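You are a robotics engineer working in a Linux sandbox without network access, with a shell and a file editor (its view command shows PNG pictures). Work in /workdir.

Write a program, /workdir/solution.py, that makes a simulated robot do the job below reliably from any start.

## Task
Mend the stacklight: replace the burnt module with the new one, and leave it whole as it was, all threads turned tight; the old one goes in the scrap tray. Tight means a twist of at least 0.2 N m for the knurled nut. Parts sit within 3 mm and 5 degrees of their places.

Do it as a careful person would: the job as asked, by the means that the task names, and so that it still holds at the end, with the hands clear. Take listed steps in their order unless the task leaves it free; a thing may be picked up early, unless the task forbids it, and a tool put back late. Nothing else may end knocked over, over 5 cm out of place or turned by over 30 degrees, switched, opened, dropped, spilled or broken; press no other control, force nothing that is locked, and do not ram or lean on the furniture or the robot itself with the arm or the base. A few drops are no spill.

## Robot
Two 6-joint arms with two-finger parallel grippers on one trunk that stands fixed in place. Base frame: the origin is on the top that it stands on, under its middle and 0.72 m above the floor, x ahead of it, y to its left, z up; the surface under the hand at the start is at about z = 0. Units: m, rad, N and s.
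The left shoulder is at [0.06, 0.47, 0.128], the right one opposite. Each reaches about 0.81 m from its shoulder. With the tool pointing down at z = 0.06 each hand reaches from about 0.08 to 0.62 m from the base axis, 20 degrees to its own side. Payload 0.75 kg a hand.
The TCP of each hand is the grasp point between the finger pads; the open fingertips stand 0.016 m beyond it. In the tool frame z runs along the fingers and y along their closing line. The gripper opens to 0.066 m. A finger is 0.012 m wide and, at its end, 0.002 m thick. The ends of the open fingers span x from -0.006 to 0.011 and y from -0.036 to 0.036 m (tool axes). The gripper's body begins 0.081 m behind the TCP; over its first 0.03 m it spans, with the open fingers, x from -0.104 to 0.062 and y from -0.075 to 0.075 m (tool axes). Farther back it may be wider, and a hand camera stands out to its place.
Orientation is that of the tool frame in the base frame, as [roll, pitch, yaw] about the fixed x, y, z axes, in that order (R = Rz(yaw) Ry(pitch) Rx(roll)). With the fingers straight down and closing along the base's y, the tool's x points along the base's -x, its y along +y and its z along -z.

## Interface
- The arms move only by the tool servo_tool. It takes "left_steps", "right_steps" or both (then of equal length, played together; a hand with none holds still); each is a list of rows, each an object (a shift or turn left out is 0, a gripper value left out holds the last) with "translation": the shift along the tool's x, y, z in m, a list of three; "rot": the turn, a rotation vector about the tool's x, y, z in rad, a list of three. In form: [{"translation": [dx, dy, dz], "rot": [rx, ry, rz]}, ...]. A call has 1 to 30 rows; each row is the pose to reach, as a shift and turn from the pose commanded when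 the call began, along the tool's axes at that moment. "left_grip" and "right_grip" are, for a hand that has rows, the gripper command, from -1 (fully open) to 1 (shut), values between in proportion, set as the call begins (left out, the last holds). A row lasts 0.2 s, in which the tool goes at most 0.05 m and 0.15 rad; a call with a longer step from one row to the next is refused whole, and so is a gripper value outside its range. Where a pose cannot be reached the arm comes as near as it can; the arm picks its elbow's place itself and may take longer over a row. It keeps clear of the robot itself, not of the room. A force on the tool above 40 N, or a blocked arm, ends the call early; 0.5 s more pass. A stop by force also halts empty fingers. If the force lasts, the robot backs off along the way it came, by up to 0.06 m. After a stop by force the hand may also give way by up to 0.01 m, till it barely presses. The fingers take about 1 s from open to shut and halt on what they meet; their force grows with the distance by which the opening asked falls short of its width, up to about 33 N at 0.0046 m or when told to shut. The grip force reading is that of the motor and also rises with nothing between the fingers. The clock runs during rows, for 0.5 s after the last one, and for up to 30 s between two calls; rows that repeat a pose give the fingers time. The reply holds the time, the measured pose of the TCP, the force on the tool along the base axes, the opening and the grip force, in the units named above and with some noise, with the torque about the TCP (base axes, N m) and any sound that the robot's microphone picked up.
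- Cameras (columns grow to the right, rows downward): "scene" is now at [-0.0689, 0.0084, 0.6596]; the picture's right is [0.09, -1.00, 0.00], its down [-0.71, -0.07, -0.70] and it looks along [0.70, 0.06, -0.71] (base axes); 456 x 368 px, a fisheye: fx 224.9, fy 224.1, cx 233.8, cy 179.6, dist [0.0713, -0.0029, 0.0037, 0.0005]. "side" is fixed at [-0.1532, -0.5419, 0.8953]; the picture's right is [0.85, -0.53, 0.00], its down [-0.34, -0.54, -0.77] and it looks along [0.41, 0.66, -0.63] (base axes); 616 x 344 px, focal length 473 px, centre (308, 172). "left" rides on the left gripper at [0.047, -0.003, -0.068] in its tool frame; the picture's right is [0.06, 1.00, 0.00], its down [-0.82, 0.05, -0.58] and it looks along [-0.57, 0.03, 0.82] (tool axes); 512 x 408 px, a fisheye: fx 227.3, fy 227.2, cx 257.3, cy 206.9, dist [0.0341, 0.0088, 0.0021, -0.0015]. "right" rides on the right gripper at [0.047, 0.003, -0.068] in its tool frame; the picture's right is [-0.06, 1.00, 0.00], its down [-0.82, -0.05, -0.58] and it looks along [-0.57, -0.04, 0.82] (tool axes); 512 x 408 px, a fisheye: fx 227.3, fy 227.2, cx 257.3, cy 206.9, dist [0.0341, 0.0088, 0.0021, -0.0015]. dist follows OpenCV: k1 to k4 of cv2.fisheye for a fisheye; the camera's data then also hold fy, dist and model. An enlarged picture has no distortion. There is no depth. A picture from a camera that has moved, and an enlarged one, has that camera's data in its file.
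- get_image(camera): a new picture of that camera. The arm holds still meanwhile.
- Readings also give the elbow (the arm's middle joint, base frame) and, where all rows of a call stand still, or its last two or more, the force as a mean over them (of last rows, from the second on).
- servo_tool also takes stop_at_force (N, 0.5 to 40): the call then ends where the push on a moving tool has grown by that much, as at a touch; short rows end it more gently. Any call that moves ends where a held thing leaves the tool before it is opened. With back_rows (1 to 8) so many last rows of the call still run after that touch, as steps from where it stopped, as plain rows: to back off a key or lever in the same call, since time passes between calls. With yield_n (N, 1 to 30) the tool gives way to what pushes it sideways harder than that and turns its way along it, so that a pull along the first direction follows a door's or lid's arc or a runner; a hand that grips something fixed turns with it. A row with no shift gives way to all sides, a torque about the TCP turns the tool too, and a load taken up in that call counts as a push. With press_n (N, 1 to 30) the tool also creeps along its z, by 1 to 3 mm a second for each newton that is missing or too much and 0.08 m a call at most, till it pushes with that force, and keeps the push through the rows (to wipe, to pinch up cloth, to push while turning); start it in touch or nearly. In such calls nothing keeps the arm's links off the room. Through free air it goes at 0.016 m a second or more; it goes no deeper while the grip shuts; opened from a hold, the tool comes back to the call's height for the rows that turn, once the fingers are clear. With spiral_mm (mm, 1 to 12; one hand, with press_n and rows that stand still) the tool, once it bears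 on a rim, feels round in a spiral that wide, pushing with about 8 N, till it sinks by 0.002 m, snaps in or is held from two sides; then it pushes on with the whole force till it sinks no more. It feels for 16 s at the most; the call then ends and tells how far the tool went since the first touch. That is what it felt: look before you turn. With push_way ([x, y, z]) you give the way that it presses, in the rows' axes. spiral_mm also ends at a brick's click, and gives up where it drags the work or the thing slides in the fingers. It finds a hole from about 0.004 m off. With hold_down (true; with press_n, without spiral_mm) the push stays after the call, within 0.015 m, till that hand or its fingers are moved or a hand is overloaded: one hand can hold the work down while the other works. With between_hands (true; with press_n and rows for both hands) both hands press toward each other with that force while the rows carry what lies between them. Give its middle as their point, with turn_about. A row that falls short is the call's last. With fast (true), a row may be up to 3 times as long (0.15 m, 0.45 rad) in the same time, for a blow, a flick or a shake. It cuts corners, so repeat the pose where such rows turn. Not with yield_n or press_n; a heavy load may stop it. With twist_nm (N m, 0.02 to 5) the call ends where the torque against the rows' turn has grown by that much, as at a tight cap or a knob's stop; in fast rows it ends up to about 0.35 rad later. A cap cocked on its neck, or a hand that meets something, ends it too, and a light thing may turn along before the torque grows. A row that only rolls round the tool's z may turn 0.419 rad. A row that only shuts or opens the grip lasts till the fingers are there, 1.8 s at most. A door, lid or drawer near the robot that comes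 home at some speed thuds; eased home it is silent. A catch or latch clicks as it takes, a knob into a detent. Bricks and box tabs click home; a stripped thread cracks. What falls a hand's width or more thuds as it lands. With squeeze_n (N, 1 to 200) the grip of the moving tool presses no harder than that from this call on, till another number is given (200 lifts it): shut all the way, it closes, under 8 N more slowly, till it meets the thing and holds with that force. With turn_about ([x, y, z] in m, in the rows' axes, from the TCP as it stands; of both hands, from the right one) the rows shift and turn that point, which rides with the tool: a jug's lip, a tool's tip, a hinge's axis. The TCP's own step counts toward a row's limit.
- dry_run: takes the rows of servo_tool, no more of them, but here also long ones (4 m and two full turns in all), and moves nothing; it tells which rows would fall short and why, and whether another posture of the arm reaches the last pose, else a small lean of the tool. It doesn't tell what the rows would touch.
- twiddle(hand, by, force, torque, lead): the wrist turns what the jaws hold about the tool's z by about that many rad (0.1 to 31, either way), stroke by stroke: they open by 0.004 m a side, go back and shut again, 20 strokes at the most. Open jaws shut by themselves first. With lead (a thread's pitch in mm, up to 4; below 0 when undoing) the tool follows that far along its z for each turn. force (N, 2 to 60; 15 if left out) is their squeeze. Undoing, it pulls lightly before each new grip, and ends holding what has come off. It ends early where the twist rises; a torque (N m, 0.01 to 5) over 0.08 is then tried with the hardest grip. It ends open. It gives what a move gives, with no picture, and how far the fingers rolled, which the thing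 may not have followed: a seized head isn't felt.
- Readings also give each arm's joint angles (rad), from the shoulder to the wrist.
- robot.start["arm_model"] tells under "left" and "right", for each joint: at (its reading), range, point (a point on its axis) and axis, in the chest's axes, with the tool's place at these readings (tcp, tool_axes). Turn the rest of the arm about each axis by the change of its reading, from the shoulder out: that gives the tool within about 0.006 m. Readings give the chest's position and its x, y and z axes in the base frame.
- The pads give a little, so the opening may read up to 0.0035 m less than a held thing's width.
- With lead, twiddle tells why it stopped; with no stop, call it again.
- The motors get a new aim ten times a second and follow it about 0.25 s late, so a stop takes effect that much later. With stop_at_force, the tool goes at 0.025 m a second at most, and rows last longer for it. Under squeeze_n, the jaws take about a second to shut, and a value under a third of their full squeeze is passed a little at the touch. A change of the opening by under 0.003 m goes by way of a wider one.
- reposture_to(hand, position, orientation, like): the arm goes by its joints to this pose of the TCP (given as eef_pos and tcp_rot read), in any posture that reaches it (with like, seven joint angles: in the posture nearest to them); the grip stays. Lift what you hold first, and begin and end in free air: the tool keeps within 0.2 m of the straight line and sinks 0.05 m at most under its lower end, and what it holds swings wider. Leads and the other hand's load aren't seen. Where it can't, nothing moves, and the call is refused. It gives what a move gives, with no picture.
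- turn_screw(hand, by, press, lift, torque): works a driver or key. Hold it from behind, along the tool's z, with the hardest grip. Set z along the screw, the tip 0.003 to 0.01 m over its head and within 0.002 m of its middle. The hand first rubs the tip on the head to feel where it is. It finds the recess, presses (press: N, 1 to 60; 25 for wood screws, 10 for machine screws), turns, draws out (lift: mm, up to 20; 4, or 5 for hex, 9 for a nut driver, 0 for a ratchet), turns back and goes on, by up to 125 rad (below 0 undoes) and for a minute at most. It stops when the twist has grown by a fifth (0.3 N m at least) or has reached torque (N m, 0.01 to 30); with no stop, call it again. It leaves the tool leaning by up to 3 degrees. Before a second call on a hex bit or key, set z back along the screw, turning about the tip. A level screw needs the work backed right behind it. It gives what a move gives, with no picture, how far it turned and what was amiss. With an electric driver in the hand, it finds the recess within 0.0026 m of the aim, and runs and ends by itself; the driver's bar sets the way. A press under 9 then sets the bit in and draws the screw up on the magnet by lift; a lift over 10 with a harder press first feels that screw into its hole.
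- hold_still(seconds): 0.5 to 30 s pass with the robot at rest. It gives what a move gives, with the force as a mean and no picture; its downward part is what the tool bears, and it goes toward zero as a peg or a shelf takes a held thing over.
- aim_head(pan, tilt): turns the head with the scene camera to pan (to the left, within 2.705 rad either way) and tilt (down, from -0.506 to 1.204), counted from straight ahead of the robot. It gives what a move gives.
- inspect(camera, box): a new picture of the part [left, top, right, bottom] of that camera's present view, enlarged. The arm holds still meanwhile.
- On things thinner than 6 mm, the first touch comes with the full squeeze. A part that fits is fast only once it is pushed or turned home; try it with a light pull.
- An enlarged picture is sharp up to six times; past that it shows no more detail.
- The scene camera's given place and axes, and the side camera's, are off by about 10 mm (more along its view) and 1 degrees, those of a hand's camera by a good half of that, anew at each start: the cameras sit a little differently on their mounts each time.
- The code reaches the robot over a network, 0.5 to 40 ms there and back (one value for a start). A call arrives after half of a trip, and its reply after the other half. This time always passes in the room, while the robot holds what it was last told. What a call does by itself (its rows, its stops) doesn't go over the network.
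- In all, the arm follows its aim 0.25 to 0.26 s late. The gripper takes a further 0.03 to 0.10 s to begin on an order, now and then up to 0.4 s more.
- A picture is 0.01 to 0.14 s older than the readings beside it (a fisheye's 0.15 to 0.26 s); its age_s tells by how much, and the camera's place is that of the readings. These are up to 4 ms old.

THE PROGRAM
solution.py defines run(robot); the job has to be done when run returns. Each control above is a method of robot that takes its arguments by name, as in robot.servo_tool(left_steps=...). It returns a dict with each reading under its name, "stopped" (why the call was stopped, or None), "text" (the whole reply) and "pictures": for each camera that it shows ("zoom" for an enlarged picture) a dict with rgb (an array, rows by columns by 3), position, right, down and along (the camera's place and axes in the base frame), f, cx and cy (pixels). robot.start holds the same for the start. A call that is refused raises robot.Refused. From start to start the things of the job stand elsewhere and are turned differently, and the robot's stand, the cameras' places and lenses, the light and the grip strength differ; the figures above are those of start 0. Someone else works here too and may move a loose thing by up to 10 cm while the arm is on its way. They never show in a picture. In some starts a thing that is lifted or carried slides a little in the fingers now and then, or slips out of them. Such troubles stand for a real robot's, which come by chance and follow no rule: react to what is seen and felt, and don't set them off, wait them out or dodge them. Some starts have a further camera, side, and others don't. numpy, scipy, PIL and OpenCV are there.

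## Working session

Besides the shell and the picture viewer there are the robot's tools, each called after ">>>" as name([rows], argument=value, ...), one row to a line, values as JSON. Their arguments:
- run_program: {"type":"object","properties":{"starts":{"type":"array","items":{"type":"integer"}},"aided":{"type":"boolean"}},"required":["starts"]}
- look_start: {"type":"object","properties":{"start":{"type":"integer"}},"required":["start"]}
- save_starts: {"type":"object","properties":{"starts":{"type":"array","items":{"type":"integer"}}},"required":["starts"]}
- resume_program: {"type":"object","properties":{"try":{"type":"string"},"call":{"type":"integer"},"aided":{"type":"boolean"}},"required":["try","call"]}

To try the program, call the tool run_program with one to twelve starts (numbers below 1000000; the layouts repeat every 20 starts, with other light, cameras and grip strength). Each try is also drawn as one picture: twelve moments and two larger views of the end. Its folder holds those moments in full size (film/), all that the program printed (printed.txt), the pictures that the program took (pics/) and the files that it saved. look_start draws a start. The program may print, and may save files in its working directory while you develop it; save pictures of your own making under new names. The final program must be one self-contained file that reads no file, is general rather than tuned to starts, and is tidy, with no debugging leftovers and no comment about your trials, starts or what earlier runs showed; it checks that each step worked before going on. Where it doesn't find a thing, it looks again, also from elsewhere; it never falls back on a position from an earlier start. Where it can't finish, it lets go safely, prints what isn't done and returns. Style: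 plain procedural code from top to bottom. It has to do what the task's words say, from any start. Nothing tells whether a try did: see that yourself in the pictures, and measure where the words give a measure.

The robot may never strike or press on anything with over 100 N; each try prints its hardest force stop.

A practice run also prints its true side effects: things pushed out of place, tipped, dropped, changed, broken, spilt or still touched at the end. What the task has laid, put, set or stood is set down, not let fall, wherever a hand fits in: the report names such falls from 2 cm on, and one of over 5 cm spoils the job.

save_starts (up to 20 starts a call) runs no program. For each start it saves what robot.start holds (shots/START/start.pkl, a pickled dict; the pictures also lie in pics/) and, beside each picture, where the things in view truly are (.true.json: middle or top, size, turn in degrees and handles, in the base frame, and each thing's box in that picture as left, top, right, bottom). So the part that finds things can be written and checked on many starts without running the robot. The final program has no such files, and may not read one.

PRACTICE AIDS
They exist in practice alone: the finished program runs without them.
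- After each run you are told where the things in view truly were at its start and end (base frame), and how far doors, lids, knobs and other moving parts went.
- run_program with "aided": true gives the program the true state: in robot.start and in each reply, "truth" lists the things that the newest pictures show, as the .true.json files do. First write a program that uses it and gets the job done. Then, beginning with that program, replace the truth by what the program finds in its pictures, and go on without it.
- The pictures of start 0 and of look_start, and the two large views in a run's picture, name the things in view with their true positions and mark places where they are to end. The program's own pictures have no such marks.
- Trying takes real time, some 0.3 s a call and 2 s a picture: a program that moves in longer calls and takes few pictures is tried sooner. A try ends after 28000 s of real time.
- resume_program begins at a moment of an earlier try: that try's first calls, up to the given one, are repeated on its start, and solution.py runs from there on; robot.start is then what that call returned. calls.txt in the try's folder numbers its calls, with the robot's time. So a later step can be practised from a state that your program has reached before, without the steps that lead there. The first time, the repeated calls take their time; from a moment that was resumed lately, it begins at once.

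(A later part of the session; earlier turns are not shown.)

```bash
cd /workdir && sed -n 420,820p src.py
```

```text
    for other in job.parts.values():
        if other is not part and other.place in ("bench", "tray"):
            score[apart(GRID, other.pose[0]) < other.radius + 0.005] *= 0.3
    distance = apart(GRID, part.pose[0])
    score *= np.exp(-(distance / 0.45) ** 2) * (distance < (0.3 if part.name == "nut" else 0.6))
    places = []
    while len(places) < 3:
        place, value = best_cell(score)
        if value < 0.12:
            break
        places.append(place + part.height * UP)
        score[apart(GRID, place) < 0.045] = 0
    return places


# ---------------------------------------------------------------- the arms' reach and their room

def describe_arm(start, hand):
    model = start["arm_model"][hand]
    shoulder, elbow, wrist, tcp = (np.array(p) for p in (*(model["point"][i] for i in (1, 3, 5)), model["tcp"]))
    position, axes = read_pose(start, hand)
    camera = as_picture(start["pictures"][hand])
    return Record(name=hand, shoulder=shoulder + start["chest position"], upper=np.linalg.norm(elbow - shoulder),
                  fore=np.linalg.norm(wrist - elbow), length=np.linalg.norm(tcp - wrist),
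                  bend_limit=model["range"][5][1] - 0.04, roll_limit=model["range"][6][1] - 0.25,
                  home=(shoulder * [1, 1, 0] + [0.24, 0, 0.33], facing(0, 0)), aim=(position, axes), camera=camera,
                  mount=((camera.position - position) @ axes, axes.T @ camera.axes), camera_error=None, held=None,
                  outboard=NEAREST_WALL)


def posture(arm, pose):
    """The wrist's place, the elbow's place and the wrist's roll for a tool pose, or None where it is out of reach."""
    position, axes = pose
    wrist = position - arm.length * axes[:, 2]
    line = wrist - arm.shoulder
    stretch = np.linalg.norm(line)
    if stretch > arm.upper + arm.fore - 0.012 or apart(wrist, arm.shoulder) < 0.13:
        return None
    along = (stretch ** 2 + arm.upper ** 2 - arm.fore ** 2) / (2 * stretch)
    rise = unit(np.cross(line, np.cross(UP, line)))
    elbow = arm.shoulder + along * line / stretch + np.sqrt(arm.upper ** 2 - along ** 2) * rise
    if max(abs(elbow[1]) + 0.075, abs(wrist[1]) + 0.11) > abs(arm.shoulder[1]) + arm.outboard:
        return None
    forearm = unit(wrist - elbow)
    hinge = unit(np.cross(forearm, axes[:, 2]))
    roll = np.arctan2(-hinge @ axes[:, 0], hinge @ axes[:, 1])
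    if not 0.4 < np.arccos(forearm @ axes[:, 2]) < arm.bend_limit or abs(roll) > arm.roll_limit:
        return None
    return Record(wrist=wrist, elbow=elbow, roll=roll)


def tall_things(job):
    """Points on all that an arm could run into: the stacklight as it now stands, the leaflets and the robot's trunk."""
    top = max(part.top for part in job.parts.values() if part.place == "stack" and part.radius == RADIUS)
    points = [job.foot + RADIUS * circle(14) + z * UP for z in np.arange(top, 0.03, -0.015)]
    rod = 0.013 if job.parts["nut"].place == "stack" else 0.003
    points += [job.foot + rod * circle(6) + z * UP for z in np.arange(0.221, top - 0.01, -0.01)]
    points += [0.03 * circle(10) + z * UP for z in np.arange(0, 0.6, 0.03)]
    for arm in job.arms.values():
        points += [arm.shoulder * [1, 1, 0] + 0.09 * circle(20) + z * UP for z in (0.03, 0.08, 0.13)]
    return np.vstack(points + [job.leaflet])


def room(arm, pose, things):
    """How far the hand, its load and the forearm stay from the nearest of these points; -1 out of reach."""
    joints = posture(arm, pose)
    if joints is None:
        return -1.0
    position, axes = pose
    local = (things - position) @ axes
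    local = local[np.linalg.norm(local, axis=1) < 0.3]
    gaps = [0.1]
    if len(local):
        folded = np.c_[local[:, 0], abs(local[:, 1]), local[:, 2]][:, None]
        outside = np.maximum(np.maximum(HAND_BOXES[:, ::2] - folded, folded - HAND_BOXES[:, 1::2]), 0)
        gaps.append(np.linalg.norm(outside, axis=2).min())
    if len(local) and arm.held is not None:
        centre, part_axes = arm.held.in_hand
        inside = (local - centre) @ part_axes
        above = np.maximum(np.maximum(inside[:, 2], -arm.held.height - inside[:, 2]), 0)
        gaps.append(np.hypot(np.maximum(np.hypot(inside[:, 0], inside[:, 1]) - arm.held.radius, 0), above).min())
    line = joints.elbow - joints.wrist
    share = np.clip((things - joints.wrist) @ line / (line @ line), -0.05, 1)
    gaps.append(np.linalg.norm(things - joints.wrist - share[:, None] * line, axis=1).min() - FOREARM_RADIUS)
    return min(gaps)


def plan_route(job, arm, goal):
    """The corners of a short way from the arm's pose to goal that keeps clear of things, or None."""
    things = tall_things(job)
    start = arm.aim
    margin = min(0.022, 0.8 * max(room(arm, goal, things), 0.004), 0.8 * max(room(arm, start, things), 0.004))
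    halfway = (start[0] + goal[0]) / 2
    inward = unit((arm.shoulder - halfway) * [1, 1, 0])
    routes = []
    for first in (0, 0.06, 0.12, 0.18, 0.23):
        for last in (0, 0.06, 0.12, 0.18, 0.23):
            a, b = (start[0] + first * UP, start[1]), (goal[0] + last * UP, goal[1])
            routes.append([start, a, b, goal])
            for pull, lean in ((0, 0), (0, 0.3), (0.08, 0), (0.16, 0), (-0.08, 0.3)):
                for height in ((a[0][2] + b[0][2]) / 2, max(a[0][2], b[0][2])):
                    middle = (halfway * [1, 1, 0] + height * UP + pull * inward, facing(heading(-inward), lean))
                    routes.append([start, a, middle, b, goal])
    routes.sort(key=lambda route: sum(0.03 + np.linalg.norm(a[0] - b[0]) for a, b in zip(route, route[1:])))
    overstretched, known = posture(arm, start) is None, {}

    def is_allowed(pose):
        gap = room(arm, pose, things)
        return gap >= margin or (gap < 0 and overstretched and np.linalg.norm(pose[0] - start[0]) < 0.05)

    def is_clear(a, b):
        key = b"".join(array.tobytes() for array in (*a, *b))
        if key not in known:
            count = steps_between(a, b, 0.015, 0.1)
            known[key] = all(is_allowed(pose) for pose in between(a, b, np.arange(count, 0, -1) / count))
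        return known[key]

    for route in routes:
        legs = [(a, b) for a, b in zip(route, route[1:]) if np.linalg.norm(a[0] - b[0]) + abs(a[1] - b[1]).sum() > 0]
        if all(is_clear(a, b) for a, b in legs):
            return [b for _, b in legs]
    return None


# ---------------------------------------------------------------- moving

def read_pose(reading, hand):
    return np.array(reading[hand + "_eef_pos"]), Rotation.from_euler("xyz", reading[hand + "_tcp_rot"]).as_matrix()


def tool_pose(job, arm):
    return read_pose(job.reading, arm.name)


def grip_width(job, arm):
    return job.reading[arm.name + "_grip_width"]


def upthrust(job, arm):
    """The upward force on the tool, with the joints' friction in it."""
    return job.reading[arm.name + "_force"][2]


def play(job, arm, poses, **options):
    """Sends the arm through these poses, one a row. False where the robot stopped short."""
    for first in range(0, len(poses), 30):
        position, axes = arm.aim
        batch = poses[first:first + 30]
        rows = [{"translation": ((p - position) @ axes).tolist(), "rot": turn_vector(axes.T @ a).tolist()}
                for p, a in batch]
        job.reading = job.robot.servo_tool(**{arm.name + "_steps": rows}, **options)
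        arm.aim = tool_pose(job, arm) if job.reading["stopped"] else batch[-1]
        if arm.held is not None and grip_width(job, arm) < 2 * arm.held.radius - 0.008:
            raise Setback(f"the {arm.held.name} left the fingers")
        if job.reading["stopped"]:
            return False
    return True


def glide(job, arm, corners, speed=0.04):
    """Moves through poses in straight lines, easing in and out of each."""
    poses, start = [], arm.aim
    for corner in corners:
        count = steps_between(start, corner, speed / 1.5, 0.09)
        shares = np.arange(1, count + 1) / count
        poses += between(start, corner, shares ** 2 * (3 - 2 * shares))
        start = corner
    if not play(job, arm, poses):
        raise Setback(f"the {arm.name} arm was stopped on its way")


def shift(job, arm, change, speed=0.02):
    glide(job, arm, [(arm.aim[0] + change, arm.aim[1])], speed)


def close_in(job, arm, goal):
    """A short move to a pose, which makes up for how far the tool now trails its aim."""
    position, axes = tool_pose(job, arm)
    glide(job, arm, [(arm.aim[0] + goal[0] - position, goal[1] @ axes.T @ arm.aim[1])], 0.02)


def travel(job, arm, goal):
    """Takes a hand to a pose in free air, after the other one has made way."""
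    for other in job.arms.values():
        if other is not arm and np.linalg.norm(other.aim[0] - other.home[0]) > 0.05:
            follow_route(job, other, other.home)
    follow_route(job, arm, goal)


def clear_the_view(job):
    for arm in job.arms.values():
        follow_route(job, arm, arm.home)


def follow_route(job, arm, goal):
    route = plan_route(job, arm, goal)
    if route is None:
        raise Setback(f"the {arm.name} arm has no clear way")
    glide(job, arm, route)


def set_fingers(job, arm, width, lift=0.0):
    """Opens the fingers to a width, or shuts them with 0."""
    if width > 0:
        arm.held = None
    command = float(np.clip(1 - width / 0.033, -1, 1))
    play(job, arm, [(arm.aim[0] + lift * UP, arm.aim[1])], **{arm.name + "_grip": command})


def slack(arm):
    """About how far the aim can run ahead of the tool before the joints' friction gives way."""
    return 0.002 + 0.011 * apart(arm.aim[0], arm.shoulder)


def lower(job, arm, point, goal, axis, step=0.003, steer=0.8):
    """Lowers a point of the tool frame along axis to goal in short steps, steering it on to that line.

    Gives how far the aim has run ahead where something bears the hand first, and 0 where the point got there.
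    """
    lead, friction = 0.0, max(upthrust(job, arm), 3.0)
    position, axes = tool_pose(job, arm)
    for _ in range(80):
        off = position + axes @ point - goal
        height = off @ axis
        if height < 0.0006:
            return 0.0
        drop = min(step, max(height, 0.001))
        sideways = np.clip(steer * (height * axis - off), -0.003, 0.003)
        if not play(job, arm, [(arm.aim[0] - drop * axis + sideways, arm.aim[1])]):
            return 1e-4
        position, axes = tool_pose(job, arm)
        sunk = height - (position + axes @ point - goal) @ axis
        lead = max(lead + drop - sunk, 1e-4)
        push = upthrust(job, arm) - friction
        if push > TOUCH or lead > 3 * slack(arm):
            return lead
        if push < TOUCH / 3 and sunk > 0.7 * drop:
            lead = 0.0
    raise Setback(f"the {arm.name} hand does not come down")


# ---------------------------------------------------------------- looking

def survey(job):
    """A picture of the bench from the head, set right by where the hand found the stacklight."""
    picture = as_picture(job.robot.inspect(camera="scene", box=job.scene_box)["pictures"]["zoom"])
    picture.position += job.scene_error
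    return picture


def hand_picture(job, arm, points=None):
    """The hand camera's whole picture, or an enlarged one of these points, once the arm has come to rest."""
    job.reading = job.robot.hold_still(seconds=0.6)
    if points is None:
        picture = as_picture(job.robot.get_image(camera=arm.name)["pictures"][arm.name])
    else:
        position, axes = tool_pose(job, arm)
        arm.camera.position, arm.camera.axes = position + axes @ arm.mount[0], axes @ arm.mount[1]
        where = pixels(arm.camera, points + (0 if arm.camera_error is None else axes @ arm.camera_error))
        half = np.clip(np.ptp(where, axis=0).max() / 2 + 6, 45, 135)
        size = np.array(arm.camera.rgb.shape[1::-1])
        middle = np.clip((where.min(0) + where.max(0)) / 2, half, size - half)
        box = [int(edge) for edge in (*(middle - half), *(middle + half))]
        picture = as_picture(job.robot.inspect(camera=arm.name, box=box)["pictures"]["zoom"])
    axes = picture.axes @ arm.mount[1].T
    picture.tool = (picture.position - axes @ arm.mount[0], axes)
    if arm.camera_error is not None:
        picture.position -= axes @ arm.camera_error
    return picture


def calibrate_camera(job, arm):
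    """Learns how far the hand's camera sits off its given place from where it shows the open fingertips."""
    if arm.camera_error is not None:
        return
    points, tangents = finger_outline()
    for roll in (0, 0.4, -0.8, 0):
        if roll:
            glide(job, arm, [(arm.aim[0], arm.aim[1] @ turn(roll * UP))])
        position, axes = tool_pose(job, arm)
        picture = hand_picture(job, arm, position + (points * [2, 1.15, 1]) @ axes.T)
        (centre, _), support = fit_outline(picture, lambda eye: (points, tangents), [picture.tool], (0.026,) * 3, 1e-4)
        if support > 0.7:
            arm.camera_error = (centre - picture.tool[0]) @ picture.tool[1]
            return
    raise GiveUp(f"the {arm.name} camera does not show its fingertips")


def face_colour(picture, pose):
    """The name of the colour that a part's top face shows."""
    face, hub = (np.log(8 + np.median(sample(picture.rgb, pixels(picture, pose[0] + points @ pose[1].T)), axis=(0, 1)))
                 for points in (np.multiply.outer(radii, circle(24)) for radii in ([0.013, 0.02], [0.0065, 0.0075])))
    red, blue = face[0] - face[1], face[2] - face[1]
    if red > 0.8 or red < -0.25:
        return "red" if red > 0 else "green"
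    if blue < -0.3:
        return "yellow" if face[1] - hub[1] - blue > 1.15 else "brass"
    return "grey" if face[1] - hub[1] > 0.17 else "dark"


def fit_part(picture, part, guesses, span, tilt):
    if part.name == "nut" and abs(guesses[0][1][2, 2]) > 0.5:
        spins = [turn(spin * UP) for spin in np.radians([0, 7.5, 15, 22.5])]
        guesses = [(centre, axes @ spin) for centre, axes in guesses for spin in spins]
    return fit_outline(picture, lambda eye: part_outline(part, eye), guesses, (span[0], span[0], span[1]), tilt)


def fallen_poses(part, standing):
    """Groups of poses that a part may have come to rest in instead of standing: on its side or on its head."""
    foot, upright = standing[0] - part.height * UP, standing[1]
    yaws = np.radians(np.arange(0, 360 if part.name == "nut" else 180, 15))
    for tilt in np.radians([90, 71] if part.name == "nut" else [90]):
        lying = [upright @ turn(yaw * UP) @ turn([0, tilt, 0]) for yaw in yaws]
        yield [(foot + part.radius * UP + part.height / 2 * axes[:, 2], axes) for axes in lying]
    if part.name == "nut":
        yield [(foot, upright @ turn([np.pi, 0, 0]))]


def look_at(job, arm, part, guesses, span, tilt, loose=False):
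    """Measures a part's pose with the hand's camera, within span (level, up) of a guess. None where it isn't there."""
    centre, axes = guesses[0]
    rim = [centre + ((part.radius + span[0]) * circle(12) - below * UP) @ axes.T + rise * UP
           for rise in (-span[1], span[1]) for below in (0, part.height)]
    picture = hand_picture(job, arm, np.vstack(rim))
    pose, support = fit_part(picture, part, guesses, span, tilt)
    if loose and support < 0.85:
        for fallen in fallen_poses(part, guesses[0]):
            other, other_support = fit_part(picture, part, fallen, span, 0.08)
            if other_support > max(support, 0.6):
                pose, support = other, other_support
    has_face = part.name != "nut" and arm.held is None and is_standing(pose)
    if support < 0.5 or (has_face and face_colour(picture, pose) != part.colour):
        return None
    position, axes = picture.tool
    part.in_hand = ((pose[0] - position) @ axes, axes.T @ pose[1])
    return pose


def look_in_hand(job, arm):
    """Measures anew how the held part sits between the fingers, where it may have slid or swivelled."""
    part = arm.held
    position, axes = tool_pose(job, arm)
    centre, part_axes = part.in_hand
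    for span, swivels in (((0.004, 0.005), [0]), ((0.009, 0.012), [0, -0.2, 0.2, -0.4, 0.4, -0.6, 0.6])):
        guesses = [(position + axes @ (pad_point(part) + swivel @ (centre * [1, 0, 1] - pad_point(part))),
                    axes @ swivel @ part_axes) for swivel in (turn([0, angle, 0]) for angle in swivels)]
        if look_at(job, arm, part, guesses, span, 0.03 if len(swivels) == 1 else 0.1):
            return
    raise Setback(f"the {part.name} does not show properly in the hand")


def measure_upright(job, arm):
    """The rod's direction, from the stacklight's flange to its nut."""
    below = PARTS["nut"]["top"] - FLANGE[1]
    flange, column = [(FLANGE[0], below)], [(RADIUS + 0.001, below)]
    for _ in range(3):
        picture = hand_picture(job, arm, job.nut_home - below * UP + (FLANGE[0] + 0.03) * circle(12))
        (centre, axes), support = fit_outline(picture, lambda eye: ring_outline(flange, column, eye),
                                              [(job.nut_home, np.eye(3))], (0.03, 0.03, 0.002), 1e-3)
        if support > 0.55:
            return swing(UP, unit(job.nut_home - centre + below * axes[:, 2]))
    raise GiveUp("the hand's camera does not show the stacklight's foot")


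def on_rod(job, height):
    """The point of the rod at that height above the bench."""
    return job.nut_home + (height - PARTS["nut"]["top"]) * job.upright[:, 2]


def height_on_rod(job, point):
    return PARTS["nut"]["top"] + (point - job.nut_home) @ job.upright[:, 2]


def over_stack(job):
    """The working hand's pose for looking down on the stacklight."""
    return on_rod(job, 0.256), job.work


def look_on_stack(job, part):
    """Measures the topmost part of the stacklight. Gives how far it is above its seat, or None where it isn't there."""
    for rise in (0, 0.012):
        travel(job, job.worker, above(over_stack(job), rise))
        pose = look_at(job, job.worker, part, [(on_rod(job, part.top + 0.003), job.upright)], (0.005, 0.007), 0.003)
        if pose is not None:
            part.pose = pose
            return height_on_rod(job, pose[0]) - part.top
    return None


def choose_worker(job):
    """The arm, heading and least lean with which a hand can work all along the rod."""
    others = tall_things(job)
    others = others[apart(others, job.foot) > 0.04]
    for lean in np.radians([0, 15, 20, 25, 30, 35]):
        for arm in sorted(job.arms.values(), key=lambda arm: apart(arm.shoulder, job.foot)):
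            yaw = np.radians(30) * np.round(heading(job.foot - arm.shoulder) / np.radians(30))
            tests = [(job.foot + z * UP, facing(yaw + spin, lean))
                     for z, spin in ((0.28, 0), (0.13, 0), (0.235, -0.9), (0.235, 0.9))]
            if all(room(arm, pose, others) > 0.01 for pose in tests):
                return arm, yaw, lean
    raise GiveUp("the stacklight is out of reach")
```

```bash
cd /workdir && sed -n 820,1200p src.py
```

```text
    raise GiveUp("the stacklight is out of reach")


def measure_stacklight(job, arm, yaw, lean):
    """Makes this arm the working one, and measures the rod's place and direction with its camera."""
    job.worker, job.lean, job.work, job.upright = arm, lean, facing(yaw, lean), np.eye(3)
    nut = job.parts["nut"]
    job.nut_home = job.foot + nut.top * UP
    travel(job, arm, (on_rod(job, 0.275), job.work))
    calibrate_camera(job, arm)
    for span, tilt, height in (((0.04, 0.015), 0.05, 0.256), ((0.008,) * 2, 0.003, 0.245), ((0.004,) * 2, 0.003, 0)):
        pose = None
        for _ in range(3):
            pose = pose or look_at(job, arm, nut, [(job.nut_home, job.upright)], span, tilt)
        if pose is None:
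            raise GiveUp("the hand's camera does not show the stacklight's nut")
        job.nut_home = pose[0]
        job.upright = measure_upright(job, arm)
        job.work = job.upright @ facing(yaw, lean)
        if height:
            close_in(job, arm, (on_rod(job, height), job.work))
    job.foot = job.nut_home * [1, 1, 0]


def find_stacklight(job):
    """Finds the stacklight from the head, then measures it with the hand that is to work on it."""
    for arm in job.arms.values():
        glide(job, arm, [(arm.home[0] * [1, 1, 0] + arm.aim[0][2] * UP, arm.home[1]), arm.home])
    for pan in (0.1, 0.6, -0.5):
        job.robot.aim_head(pan=pan, tilt=1.0)
        picture = as_picture(job.robot.get_image(camera="scene")["pictures"]["scene"])
        job.foot = spot_stacklight(picture)
        if job.foot is not None:
            break
    else:
        raise GiveUp("the stacklight is nowhere to be seen")
    job.leaflet = leaflet_points(picture)
    for arm in job.arms.values():
        arm.outboard = room_outboard(picture, arm)
    job.robot.aim_head(pan=float(0.6 * heading(job.foot)), tilt=1.05)
    rows, columns = picture.rgb.shape[:2]
    job.scene_box = [columns // 2 - 150, rows // 2 - 150, columns // 2 + 150, rows // 2 + 150]
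    seen_at = spot_stacklight(survey(job))
    seen_at = job.foot if seen_at is None else seen_at

    measure_stacklight(job, *choose_worker(job))
    arm, yaw, lean = choose_worker(job)
    if arm is not job.worker or lean != job.lean:
        measure_stacklight(job, arm, yaw, lean)
    job.scene_error = job.foot - seen_at
    job.leaflet += job.scene_error
    for part in job.parts.values():
        part.pose, part.grasp = (job.foot, np.eye(3)), (arm, lean)


def vantage_pictures(job):
    """Pictures of the bench: from the head, again with the arms aside, then from the empty working hand."""
    yield survey(job)
    clear_the_view(job)
    yield survey(job)
    arm = job.worker
    for spin in (0, 0.8, -0.8):
        pose = (on_rod(job, 0.27), turn(spin * UP) @ job.work)
        if arm.held is None and posture(arm, pose):
            travel(job, arm, pose)
            yield hand_picture(job, arm)
    clear_the_view(job)
    yield survey(job)


# ---------------------------------------------------------------- gripping and setting down

def pad_point(part):
    """The point of the tool frame that lies on a gripped part's axis. The nut's axis is the wrist's own."""
    return np.array([0.0 if part.name == "nut" else 0.002, 0.0, TIP - part.depth / 2])


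def grip_pose(part, pose, axes):
    """The tool pose with these axes at which the fingertips reach the part's grip depth below its top."""
    centre, upright = pose[0], pose[1][:, 2]
    lowest = min(axes @ (np.array([x, 0, TIP]) - pad_point(part)) @ upright for x in TIP_X)
    return centre - (part.depth + lowest) * upright - axes @ pad_point(part), axes


def foot_in_hand(part):
    """The middle of a held part's underside, in the tool frame."""
    centre, axes = part.in_hand
    return centre - part.height * axes[:, 2]


def grip_depth(part):
    """How far the fingertips reach below a held part's top."""
    centre, axes = part.in_hand
    return max((centre - [x, 0, TIP]) @ axes[:, 2] for x in TIP_X)


def holding_pose(part, foot, upright, axes):
    """The tool pose near these axes that has the held part stand along upright with its underside at foot."""
    axes = swing(axes @ part.in_hand[1][:, 2], upright) @ axes
    return foot - axes @ foot_in_hand(part), axes


def reach_around(job, arm, part, axes, tilt):
    """From above a part, brings the open fingers down on both sides of it."""
    close_in(job, arm, above(grip_pose(part, part.pose, axes), part.depth + 0.009))
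    pose = look_at(job, arm, part, [part.pose], (0.005, 0.005), tilt)
    if pose is None:
        raise Setback(f"the {part.name} is no longer under the hand")
    part.pose = pose
    goal = grip_pose(part, pose, axes)[0] + axes @ pad_point(part)
    if lower(job, arm, pad_point(part), goal, pose[1][:, 2], 0.004):
        position, now = tool_pose(job, arm)
        if (position + now @ pad_point(part) - goal)[2] > 0.003:
            raise Setback(f"the fingers met something on the way to the {part.name}")


def take_hold(job, arm, part):
    """Shuts the fingers on the part between them."""
    position, axes = tool_pose(job, arm)
    part.in_hand = ((part.pose[0] - position) @ axes * [1, 0, 1], axes.T @ part.pose[1])
    set_fingers(job, arm, 0)
    if not -0.006 < grip_width(job, arm) - 2 * part.radius < 0.003:
        raise Setback(f"the fingers did not close on the {part.name}")
    arm.held, part.doubtful = part, False


def let_go(job, arm, lead, height):
    """Opens the fingers, takes the push off the arm and rises."""
    set_fingers(job, arm, OPENING, lead)
    shift(job, arm, height * UP)


def put_down(job, arm):
    """Lowers the hand straight down until what it holds bears on something, and lets go."""
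    position = tool_pose(job, arm)[0]
    let_go(job, arm, lower(job, arm, np.zeros(3), position * [1, 1, 0], UP, 0.005, 0.3), 0.07)


def bench_upright(job, arm, place):
    """The true upright as this arm reads it over a place: its reading error turns with it about the shoulder."""
    if arm is not job.worker:
        return UP
    return turn((heading(place - arm.shoulder) - heading(job.foot - arm.shoulder)) * UP) @ job.upright[:, 2]


def room_over(job, grasp, place):
    """The room that a grasp (an arm and its hand's lean) has when it comes down on a place of the bench."""
    arm, lean = grasp
    axes, things = facing(heading(place - arm.shoulder), lean), tall_things(job)
    return min(room(arm, (place + z * UP, axes), things) for z in (0.025, 0.12))


def set_down_pose(job, arm, part, place, margin):
    """A tool pose that stands the held part on place and keeps that far from things, or None."""
    things = tall_things(job)
    for spin in (0, 0.5, -0.5, 1.0, -1.0, 1.6, -1.6, 2.2, -2.2, 2.7, -2.7):
        axes = facing(heading(place - arm.shoulder) + spin, part.lean)
        pose = holding_pose(part, place, bench_upright(job, arm, place), axes)
        if min(room(arm, above(pose, z), things) for z in (0, 0.04, 0.08)) > margin:
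            return pose
    return None


def stand_on(job, arm, part, place, pose):
    """From above place, lowers the held part until it stands there, and lets go."""
    with suppress(Setback):
        look_in_hand(job, arm)
    upright = bench_upright(job, arm, place)
    pose = holding_pose(part, place, upright, pose[1])
    close_in(job, arm, above(pose, 0.018))
    lead = lower(job, arm, foot_in_hand(part), place - 0.02 * UP, upright, steer=0.3)
    position, axes = tool_pose(job, arm)
    foot = position + axes @ foot_in_hand(part)
    if not lead or foot[2] > place[2] + 0.014:
        shift(job, arm, 0.06 * UP)
        raise Setback(f"the {part.name} did not come to stand where it should")
    part.place, part.pose, part.gripped = "bench", (foot + part.height * upright, swing(UP, upright)), axes
    let_go(job, arm, lead, 0.07)


def free_places(job, arm, part, picture):
    """Free patches of the mat, best first: near the stacklight, and off the middle unless the other arm is to come."""
    free = (top_view(picture, colour_masks(picture)["mat"], 0) > 0.5).astype(np.uint8)
    space = CELL * cv2.distanceTransform(cv2.medianBlur(free, 3), cv2.DIST_L2, 5)
    for other in job.parts.values():
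        if other.place == "bench":
            space = np.minimum(space, apart(GRID, other.pose[0]) - other.radius)
    farther = np.maximum(apart(GRID, arm.shoulder), apart(GRID, part.grasp[0].shoulder))
    cost = apart(GRID, job.foot) + 0.6 * farther + 2 * np.maximum(farther - 0.48, 0) - 1.5 * np.minimum(space, 0.075)
    cost[(space < 0.048) | (apart(GRID, job.foot) < 0.11) | (GRID[..., 0] < 0.1) | (farther > 0.62)] = np.inf
    while np.isfinite(cost.min()):
        place, _ = best_cell(-cost)
        cost[apart(GRID, place) < 0.018] = np.inf
        yield place


def park(job, arm, part):
    """Sets the held part down on a free patch of the mat, where the grasp that it needs next can take it."""
    for margin in (0.03, 0.03, 0.015):
        for place in free_places(job, arm, part, survey(job)):
            pose = room_over(job, part.grasp, place) > margin and set_down_pose(job, arm, part, place, margin)
            if pose and plan_route(job, arm, above(pose, 0.06)) is not None:
                travel(job, arm, above(pose, 0.06))
                stand_on(job, arm, part, place, pose)
                return
        clear_the_view(job)
    raise GiveUp(f"there is no free place for the {part.name}")


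def find_tray(job):
    for picture in vantage_pictures(job):
        tray = spot_tray(picture)
        if tray is not None:
            return tray
    raise GiveUp("the scrap tray is nowhere to be seen")


def scrap(job, arm, part):
    """Sets the held part down in the tray, or parks it for another grasp where this one has no room there."""
    tray = find_tray(job)
    grasps = [(other, lean) for other in job.arms.values() for lean in np.radians([0, 15, 25])]
    part.grasp = max(grasps, key=lambda grasp: min(room_over(job, grasp, tray), 0.035) - 0.01 * grasp[1])
    best = room_over(job, part.grasp, tray)
    if best < 0.008:
        raise GiveUp("the scrap tray is out of reach")
    pose = set_down_pose(job, arm, part, tray, min(0.02, 0.6 * best))
    if pose is None:
        park(job, arm, part)
        return
    travel(job, arm, above(pose, 0.075))
    picture = survey(job)
    if top_view(picture, colour_masks(picture)["mat"], 0.02)[apart(GRID, tray) < 0.045].mean() > 0.03:
        clear_the_view(job)
        raise Setback("the scrap tray has been moved")
    stand_on(job, arm, part, tray, pose)
    clear_the_view(job)
    if apart(find_tray(job), part.pose[0]) < 0.035:
        part.place = "tray"


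def plan_pick(job, part, picture):
    """The arm and tool axes for picking a part off the bench, and their lean; best first."""
    things = tall_things(job)
    centre = part.pose[0]
    clutter = 1 - top_view(picture, colour_masks(picture)["mat"], 0)
    shadow = unit((centre - picture.position) * [1, 1, 0]) * 0.3 * part.height
    clutter[apart(GRID, centre + shadow) < part.radius + 0.012] = 0
    clutter = mean_around(clutter, 0, 0.012)
    options = []
    for arm in job.arms.values():
        outward = heading(centre - arm.shoulder)
        for lean in {part.grasp[1], *np.radians([0, 15, -15, 25, -25, 35, -35])}:
            direct = arm is part.grasp[0] and lean == part.grasp[1]
            for spin in np.radians(np.arange(-150, 151, 15)):
                axes = swing(UP, bench_upright(job, arm, centre)) @ facing(outward + spin, lean)
                pose = grip_pose(part, part.pose, axes)
                gap = min(room(arm, above(pose, z), things) for z in (0, 0.035, 0.07))
                if gap < 0.006:
                    continue
                tips = [centre + side * (OPENING / 2 + 0.008) * axes[:, 1] for side in (-1, 1)]
                cells = np.round((np.array(tips) - GRID[0, 0])[:, :2] / CELL).astype(int)
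                crowd = clutter[tuple(np.clip(cells, 0, np.array(clutter.shape) - 1).T)].max()
                twist = abs(spin) if part.gripped is None else np.linalg.norm(turn_vector(axes @ part.gripped.T))
                cost = (0 if direct else 1 + 0.3 * (arm is not part.grasp[0]) + abs(lean)) + 0.15 * twist
                options.append((cost + 0.8 * crowd + 90 * max(0.028 - gap, 0), arm, axes, lean))
    return [option[1:] for option in sorted(options, key=lambda option: option[0])]


def hover_over(job, part, picture):
    """Brings a hand above where a part is thought to stand and measures it. Gives that arm and its axes, or None."""
    for span in ((0.03, 0.012), (0.012, 0.01)):
        for arm, axes, lean in plan_pick(job, part, picture)[:12]:
            pose = above(grip_pose(part, part.pose, axes), part.depth + 0.05)
            if plan_route(job, arm, pose) is not None:
                break
        else:
            return None
        guess = (part.pose[0], swing(UP, bench_upright(job, arm, part.pose[0])))
        travel(job, arm, pose)
        calibrate_camera(job, arm)
        found = look_at(job, arm, part, [guess], span, 0.03, loose=True)
        if found is None:
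            return None
        part.pose, part.lean = found, lean
        grip = grip_pose(part, found, axes)
        if not is_standing(found) or min(room(arm, above(grip, z), tall_things(job)) for z in (0, 0.03)) > 0.015:
            break
    return arm, axes


def find_on_bench(job, part):
    """Looks for a loose part until a hand hovers over it. Gives that arm and its axes, or None."""
    last_seen = part.pose
    for picture in vantage_pictures(job):
        part.pose = last_seen
        places = spot_part(job, picture, part)
        if part.place != "unknown" and not any(apart(place, last_seen[0]) < 0.025 for place in places[:1]):
            places.insert(0, last_seen[0])
        part.place = "unknown"
        for place in places:
            part.pose = (place, np.eye(3))
            hover = hover_over(job, part, picture)
            if hover:
                return hover
    part.pose = last_seen
    return None


def pick_up(job, part):
    """Lifts a part off the bench, unless it turns out to have fallen over or to sit on the stacklight."""
    hover = find_on_bench(job, part)
    if hover is None:
        check_seat(job, part)
        if part.place == "unknown":
            raise GiveUp(f"the {part.name} is nowhere to be found within reach")
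    elif is_standing(part.pose):
        arm, axes = hover
        reach_around(job, arm, part, axes, 0.03)
        take_hold(job, arm, part)
        part.place = "hand"
        shift(job, arm, 0.06 * UP)
    else:
        part.place = "fallen"


# ---------------------------------------------------------------- standing a fallen part up

def body_middle(part, pose):
    """The middle of a part's widest body."""
    return pose[0] - part.bodies[0][1] / 2 * pose[1][:, 2]


def resting_height(part, pose):
    return part.radius if abs(pose[1][2, 2]) < 0.5 else part.bodies[0][1] / 2


def rest_on_bench(job, arm, part):
    """Slides a fallen part's measured pose along the camera's sight to about the height at which it must rest."""
    position, axes = tool_pose(job, arm)
    middle = body_middle(part, part.pose)
    sight = middle - position - axes @ arm.mount[0]
    excess = middle[2] - resting_height(part, part.pose)
    part.pose = (part.pose[0] - (excess - np.clip(excess, -0.003, 0.003)) * sight / sight[2], part.pose[1])


def pinch_pose(part, pose, axes):
    """The tool pose with these axes that has a fallen part's widest body between the fingertips."""
    below = min(0.011, resting_height(part, pose) - 0.002) - np.ptp(TIP_X) / 2 * abs(axes[2, 0])
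    return body_middle(part, pose) - axes @ [np.mean(TIP_X), 0, TIP + below / axes[2, 2]], axes


def low_things(picture, part):
    """Points on whatever is not bare mat around a part, taken to be as high as the tray."""
    clutter = cv2.medianBlur((top_view(picture, colour_masks(picture)["mat"], 0.01) < 0.5).astype(np.uint8), 5)
    distance = apart(GRID, part.pose[0])
    points = GRID[::4, ::4][((clutter > 0) & (distance > 1.6 * part.radius + 0.025) & (distance < 0.22))[::4, ::4]]
    return np.vstack([points + 0.015 * UP, points + 0.035 * UP])


def pinches(job, part, pose, lean, things):
    """The ways to pinch a fallen part with the wrist leaning over its top face, best first: (arm, yaw, tool pose)."""
    top = pose[1][:, 2]
    yaws = [heading(top)] if part.name == "nut" else [heading(top), heading(-top)]
    options = []
    for arm in job.arms.values():
        for yaw in np.radians(np.arange(0, 360, 30)) if top[2] < -0.5 else yaws:
            for roll in (0, np.pi):
                grip = pinch_pose(part, pose, facing(yaw + np.pi, lean) @ turn(roll * UP))
                gap = min(room(arm, above(grip, z), things) for z in (0, 0.04, 0.08))
                if gap > 0.008:
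                    cost = apart(pose[0], arm.shoulder) + 0.03 * abs(posture(arm, grip).roll) - 10 * min(gap, 0.025)
                    options.append((cost, arm, yaw, grip))
    return [option[1:] for option in sorted(options, key=lambda option: option[0])]


def plan_landing(job, part, pinch, lean, picture, things):
    """A free place and a tool pose over it that has turned the pinched part by twice the lean towards standing.

    Where the part will not stand yet, it is laid so that it can be turned further. None where there is no such place.
    """
    arm, yaw, (position, axes) = pinch
```

```bash
cd /workdir && sed -n 1200,1580p src.py
```

```text
    arm, yaw, (position, axes) = pinch
    middle = body_middle(part, part.pose)
    tipping = turn(2 * lean * np.cross(level(yaw), UP))
    for place in free_places(job, arm, part, picture):
        for spin in np.radians([0, 30, -30, 60, -60, 90, -90, 120, -120, 150, -150, 180]):
            change, landing = turn(spin * UP) @ tipping, place + 0.013 * UP
            pose = (landing + change @ (position - middle), change @ axes)
            left = (landing + change @ (part.pose[0] - middle), change @ part.pose[1])
            if (min(room(arm, above(pose, z), things) for z in (0, 0.04, 0.08)) > 0.015
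                    and (is_standing(left) or pinches(job, part, left, TIPPING_LEAN, things))):
                return place, pose
    return None


def move_fallen(job, part, pinch, place, landing):
    """Pinches a fallen part, carries it to its landing pose and lets go."""
    arm, _, (_, axes) = pinch
    travel(job, arm, above(pinch[2], 0.065))
    calibrate_camera(job, arm)
    for span in ((0.016, 0.008), (0.006, 0.005)):
        pose = look_at(job, arm, part, [part.pose], span, 0.08)
        if pose is None:
            raise Setback(f"the {part.name} is no longer under the hand")
        part.pose = pose
        rest_on_bench(job, arm, part)
        grip = pinch_pose(part, part.pose, axes)
        close_in(job, arm, above(grip, part.radius + 0.017))
    if part.name == "nut":
        set_fingers(job, arm, 0.048)
    if lower(job, arm, np.zeros(3), grip[0], UP, 0.004) and (tool_pose(job, arm)[0] - grip[0])[2] > 0.007:
        raise Setback(f"the fingers met something on the way to the {part.name}")
    take_hold(job, arm, part)
    shift(job, arm, 0.08 * UP)
    travel(job, arm, above(landing, 0.06))
    close_in(job, arm, above(landing, 0.03))
    put_down(job, arm)
    part.place, part.pose, part.gripped = "tipped", (place + part.height * UP, np.eye(3)), None


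def tip_over(job, part):
    """Gives a fallen part a quarter turn towards standing, or first moves it to where there is room for that."""
    clear_the_view(job)
    picture = survey(job)
    part.pose = above(part.pose, resting_height(part, part.pose) - body_middle(part, part.pose)[2])
    things = np.vstack([tall_things(job), low_things(picture, part)])
    for lean, obstacles in ((TIPPING_LEAN, things), (0, tall_things(job))):
        for pinch in pinches(job, part, part.pose, lean, obstacles)[:6]:
            landing = plan_landing(job, part, pinch, lean, picture, things)
            if landing and plan_route(job, pinch[0], above(pinch[2], 0.065)) is not None:
                move_fallen(job, part, pinch, *landing)
                return
    raise GiveUp(f"the {part.name} has fallen over where no hand can turn it")


# ---------------------------------------------------------------- work on the stacklight

def reach_on_stack(job, part):
    """Puts the working hand's open fingers around the topmost part of the stacklight."""
    if look_on_stack(job, part) is None:
        raise Setback(f"the {part.name} does not show on top of the stacklight")
    reach_around(job, job.worker, part, job.work, 0.003)


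def held_foot(job, part):
    """Where the middle of the held part's underside is."""
    position, axes = tool_pose(job, job.worker)
    return position + axes @ foot_in_hand(part)


def draw_off(job, part):
    """Draws the held part up off the rod."""
    part.place, part.lean = "rod", job.lean
    shift(job, job.worker, on_rod(job, ROD_TOP + 0.025) - held_foot(job, part), 0.015)
    part.place = "hand"
    look_in_hand(job, job.worker)


def take_off(job, part):
    reach_on_stack(job, part)
    take_hold(job, job.worker, part)
    look_in_hand(job, job.worker)
    if not part.depth - 0.004 < grip_depth(part) < part.height - 0.0012:
        raise Setback(f"the fingers hold the {part.name} too high or too low")
    job.seats.setdefault(part.top, part.pose[0] - part.height * job.upright[:, 2])
    draw_off(job, part)


def feel_down(job):
    """Presses lightly down the rod and feels round until the held part slips past what it has caught on."""
    arm = job.worker
    play(job, arm, [arm.aim] * 3, press_n=6, spiral_mm=4, push_way=(-job.upright[:, 2] @ arm.aim[1]).tolist())


def enter_rod(job, part):
    """Lowers the held part until the rod's end is well inside its hole."""
    arm, upright = job.worker, job.upright[:, 2]
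    travel(job, arm, holding_pose(part, on_rod(job, ROD_TOP + 0.025), upright, job.work))
    look_in_hand(job, arm)
    close_in(job, arm, holding_pose(part, on_rod(job, ROD_TOP + 0.011), upright, job.work))
    part.place = "rod"
    if lower(job, arm, foot_in_hand(part), on_rod(job, ROD_TOP - 0.007), upright, 0.002):
        feel_down(job)
    if height_on_rod(job, held_foot(job, part)) > ROD_TOP - 0.004:
        raise Setback(f"the {part.name} does not go on to the rod")


def thread_on(job, part):
    """Slides the held part down the rod until it rests on the one below, or on the thread, and lets go."""
    arm, upright = job.worker, job.upright[:, 2]
    seat = on_rod(job, THREAD_START) if part.name == "nut" else job.seats[part.top]
    enter_rod(job, part)
    way = seat + 0.012 * upright - held_foot(job, part)
    if way[2] < -0.005:
        play(job, arm, between(arm.aim, (arm.aim[0] + way, arm.aim[1]), np.linspace(0, 1, 9)[1:]), stop_at_force=15)
    lead = lower(job, arm, foot_in_hand(part), seat - 0.008 * upright, upright, 0.002, 0.0)
    if (held_foot(job, part) - seat) @ upright > 0.0035:
        feel_down(job)
        lead = 0.0
    if (held_foot(job, part) - seat) @ upright > 0.0055:
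        raise Setback(f"the {part.name} sticks on the rod")
    part.place = "stack"
    let_go(job, arm, lead, over_stack(job)[0][2] - tool_pose(job, arm)[0][2] + 0.003)
    check_seat(job, part)


def check_seat(job, part):
    """Looks whether a part sits on the stacklight, and takes it off again where it hangs too high."""
    gap = look_on_stack(job, part)
    part.place = "unknown" if gap is None else "stack"
    if gap is not None and gap > 0.0045 and part.name != "nut":
        take_off(job, part)


def stroke_span(job):
    """From which angle to which the working hand can turn about the rod, anticlockwise from its working pose."""
    others = tall_things(job)
    others = others[apart(others, job.foot) > 0.04]
    nut, limits = job.parts["nut"], []
    for way in (-0.1, 0.1):
        angle = 0.0
        while abs(angle) < 3:
            axes = turn((angle + way) * job.upright[:, 2]) @ job.work
            pose = grip_pose(nut, (on_rod(job, nut.top + 0.011), job.upright), axes)
            if room(job.worker, pose, others) < 0.015 or room(job.worker, above(pose, -0.011), others) < 0.015:
                break
            angle += way
        limits.append(angle)
    return limits


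def spin_hand(job, angle, follow=False, step=None, **options):
    """Turns the working hand anticlockwise about the rod, following the thread if asked. False where it was stopped."""
    arm, nut = job.worker, job.parts["nut"]
    position, axes = arm.aim
    axis = job.upright[:, 2] if job.lean else -axes[:, 2]
    count = max(int(np.ceil(abs(angle) / min(step or 1, 0.14 if job.lean else 0.4))), 1)
    poses = []
    for turned in angle * np.arange(1, count + 1) / count:
        new = turn(turned * axis) @ axes
        poses.append((position + (axes - new) @ pad_point(nut) + follow * turned * PITCH / (2 * np.pi) * axis, new))
    return play(job, arm, poses, **options)


def hand_angle(job, span):
    """How far the working hand stands turned anticlockwise from its working pose."""
    closing, home = job.worker.aim[1][:, 1], job.work[:, 1]
    angle = np.arctan2(np.cross(home, closing) @ job.upright[:, 2], home @ closing)
    middle = np.mean(span)
    return middle + (angle - middle + np.pi) % (2 * np.pi) - np.pi


def regrip_nut(job, span, angle):
    """Lets go of the nut, turns the hand to that angle, centres it on the nut and grips again."""
    arm, nut = job.worker, job.parts["nut"]
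    set_fingers(job, arm, 0.046 if job.lean else 0.038)
    spin_hand(job, angle - hand_angle(job, span))
    pose = look_at(job, arm, nut, [(nut.pose[0], job.upright)], (0.005, 0.004), 0.003)
    if pose is None:
        raise Setback("the nut does not show between the fingers")
    nut.pose = pose
    position, axes = tool_pose(job, arm)
    off = grip_pose(nut, pose, axes)[0] - position
    if np.linalg.norm(off) > 0.0012:
        shift(job, arm, 0.8 * off)
    take_hold(job, arm, nut)


def nut_comes_off(job):
    """Tries the gripped nut with a light pull."""
    arm, upright = job.worker, job.upright[:, 2]
    before, pulled = tool_pose(job, arm)[0], 0.0
    while pulled < 0.005 + slack(arm) and upthrust(job, arm) > -16:
        shift(job, arm, 0.0025 * upright)
        pulled += 0.0025
        if (tool_pose(job, arm)[0] - before) @ upright > 0.0035:
            return True
    shift(job, arm, -pulled * upright)
    return False


def unscrew(job):
    """Undoes the nut stroke by stroke and lifts it off."""
    nut, span = job.parts["nut"], stroke_span(job)
    reach_on_stack(job, nut)
    while job.undone < 14 * 2 * np.pi:
        regrip_nut(job, span, span[0])
        spin_hand(job, span[1] - span[0], follow=True)
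        job.undone += span[1] - span[0]
        if job.undone > 5.5 * 2 * np.pi and nut_comes_off(job):
            job.undone = 5.5 * 2 * np.pi
            draw_off(job, nut)
            spin_hand(job, -hand_angle(job, span))
            return
    raise GiveUp("the nut does not come off")


def wrist_twist(job):
    """The torque that the wrist gives clockwise about the fingers."""
    return float(-np.array(job.reading[job.worker.name + "_torque"]) @ tool_pose(job, job.worker)[1][:, 2])


def tightening_stroke(job, span, friction, twists):
    """Turns the gripped nut clockwise through the span, in small steps once it resists. True when it is tight."""
    angle = FINE_TURN
    while hand_angle(job, span) > span[0] + FINE_TURN:
        stop = dict(twist_nm=0.1) if angle > FINE_TURN else {}
        whole = spin_hand(job, -angle, follow=True, step=0.15, **stop)
        twists.append(wrist_twist(job) - friction)
        if twists[-1] > TIGHT or sum(twist > FIRM for twist in twists) >= 10:
            return True
        angle = min(2.0, hand_angle(job, span) - span[0]) if whole and twists[-1] < 0.07 else FINE_TURN
    return False


def screw_tight(job):
    """Runs the nut down stroke by stroke and turns it tight. Takes it off again where it binds before it is home."""
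    arm, nut, span = job.worker, job.parts["nut"], stroke_span(job)
    reach_on_stack(job, nut)
    idle, twists = [], []
    for _ in range(4):
        spin_hand(job, -FINE_TURN)
        idle.append(wrist_twist(job))
    for _ in range(int(16 * 2 * np.pi / (span[1] - span[0]))):
        regrip_nut(job, span, span[1])
        if tightening_stroke(job, span, np.median(idle), twists):
            break
    else:
        raise GiveUp("the nut does not come tight")
    set_fingers(job, arm, 0.046)
    spin_hand(job, -hand_angle(job, span))
    let_go(job, arm, 0, 0.04)
    gap = look_on_stack(job, nut)
    if gap is None:
        raise Setback("the nut does not show on top of the stacklight")
    if gap > 0.003:
        unscrew(job)
    else:
        nut.place = "tight"


# ---------------------------------------------------------------- the job

def holder(job, part):
    """The arm that truly has this part between its fingers, or None."""
    for arm in job.arms.values():
        if arm.held is part and grip_width(job, arm) > 2 * part.radius - 0.008:
            return arm
    return None


def free_hands(job):
    """Opens both hands and raises them clear of the stacklight and the bench."""
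    for arm in job.arms.values():
        if grip_width(job, arm) < OPENING - 0.004:
            set_fingers(job, arm, OPENING)
        height = over_stack(job)[0][2] if apart(arm.aim[0], job.foot) < 0.03 else 0.09
        if arm.aim[0][2] < height:
            shift(job, arm, (height - arm.aim[0][2]) * UP)


def regain_footing(job, part):
    """After a setback: gets the part in work firmly in hand and off the rod, or lets go and finds out where it is."""
    arm = holder(job, part)
    if arm and part.place == "rod":
        draw_off(job, part)
    if arm and part.place == "hand":
        part.doubtful = True
        if apart(arm.aim[0], job.foot) > 0.03 and arm.aim[0][2] < 0.07:
            shift(job, arm, 0.05 * UP)
        return
    if arm and part.place == "fallen":
        put_down(job, arm)
    lost_at = next((arm.aim[0] for arm in job.arms.values() if arm.held is part), part.pose[0])
    free_hands(job)
    part.pose, part.place = (lost_at * [1, 1, 0] + part.height * UP, np.eye(3)), "unknown"
    if apart(lost_at, job.foot) < 0.05:
        check_seat(job, part)


def next_move(job, part, goal):
    """Does the one thing that brings a part nearer to its goal."""
    arm = holder(job, part)
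    if part.place == "stack" and goal == "tight":
        screw_tight(job)
    elif part.place == "stack" and part.name == "nut":
        unscrew(job)
    elif part.place == "stack":
        take_off(job, part)
    elif part.place == "fallen":
        tip_over(job, part)
    elif arm is None:
        pick_up(job, part)
    elif goal == "tray":
        scrap(job, arm, part)
    elif goal != "bench" and arm is job.worker and part.lean == job.lean and not part.doubtful:
        thread_on(job, part)
    else:
        park(job, arm, part)


def bring(job, part, goal):
    """Takes a part from wherever it is to the goal: "bench", "tray", "stack" or, for the nut, "tight"."""
    trouble = None
    for _ in range(30):
        try:
            if trouble:
                regain_footing(job, part)
                trouble = None
            if part.place == goal:
                return
            next_move(job, part, goal)
        except (Setback, job.robot.Refused) as setback:
            print(f"Setback: {setback}.")
            trouble = setback
    raise GiveUp(str(trouble or f"the {part.name} does not get to its place"))


def withdraw(job):
    """Sets down what a hand still holds, on a free place if there is one, and takes the hands away."""
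    for part in job.parts.values():
        arm = holder(job, part)
        if arm and part.place == "hand":
            with suppress(GiveUp, Setback):
                park(job, arm, part)
        if holder(job, part) and part.place != "stack":
            with suppress(Setback):
                put_down(job, arm)
    with suppress(Setback):
        free_hands(job)
        clear_the_view(job)


def run(robot):
    parts = {name: Record(name=name, place="unknown" if name == "new module" else "stack", pose=None, in_hand=None,
                          gripped=None, grasp=None, lean=0.0, doubtful=False, **shape)
             for name, shape in PARTS.items()}
    job = Record(robot=robot, reading=robot.start, parts=parts, seats={}, undone=0.0, scene_error=np.zeros(3),
                 arms={hand: describe_arm(robot.start, hand) for hand in HANDS})
    steps = [(name, "bench") for name in ("nut", "cover", "buzzer", "red module")] + [("burnt module", "tray")]
    steps += [(name, "stack") for name in ("new module", "red module", "buzzer", "cover")] + [("nut", "tight")]
    try:
        find_stacklight(job)
    except (GiveUp, Setback, robot.Refused) as trouble:
        print(f"Stopped: {trouble}. Nothing of the job is done.")
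        return
    try:
        while steps:
            bring(job, parts[steps[0][0]], steps[0][1])
            steps.pop(0)
        print("The stacklight is mended.")
    except GiveUp as trouble:
        print(f"Stopped: {trouble}. Not done: {'; '.join(TO_DO[goal].format(name) for name, goal in steps)}.")
    withdraw(job)
```

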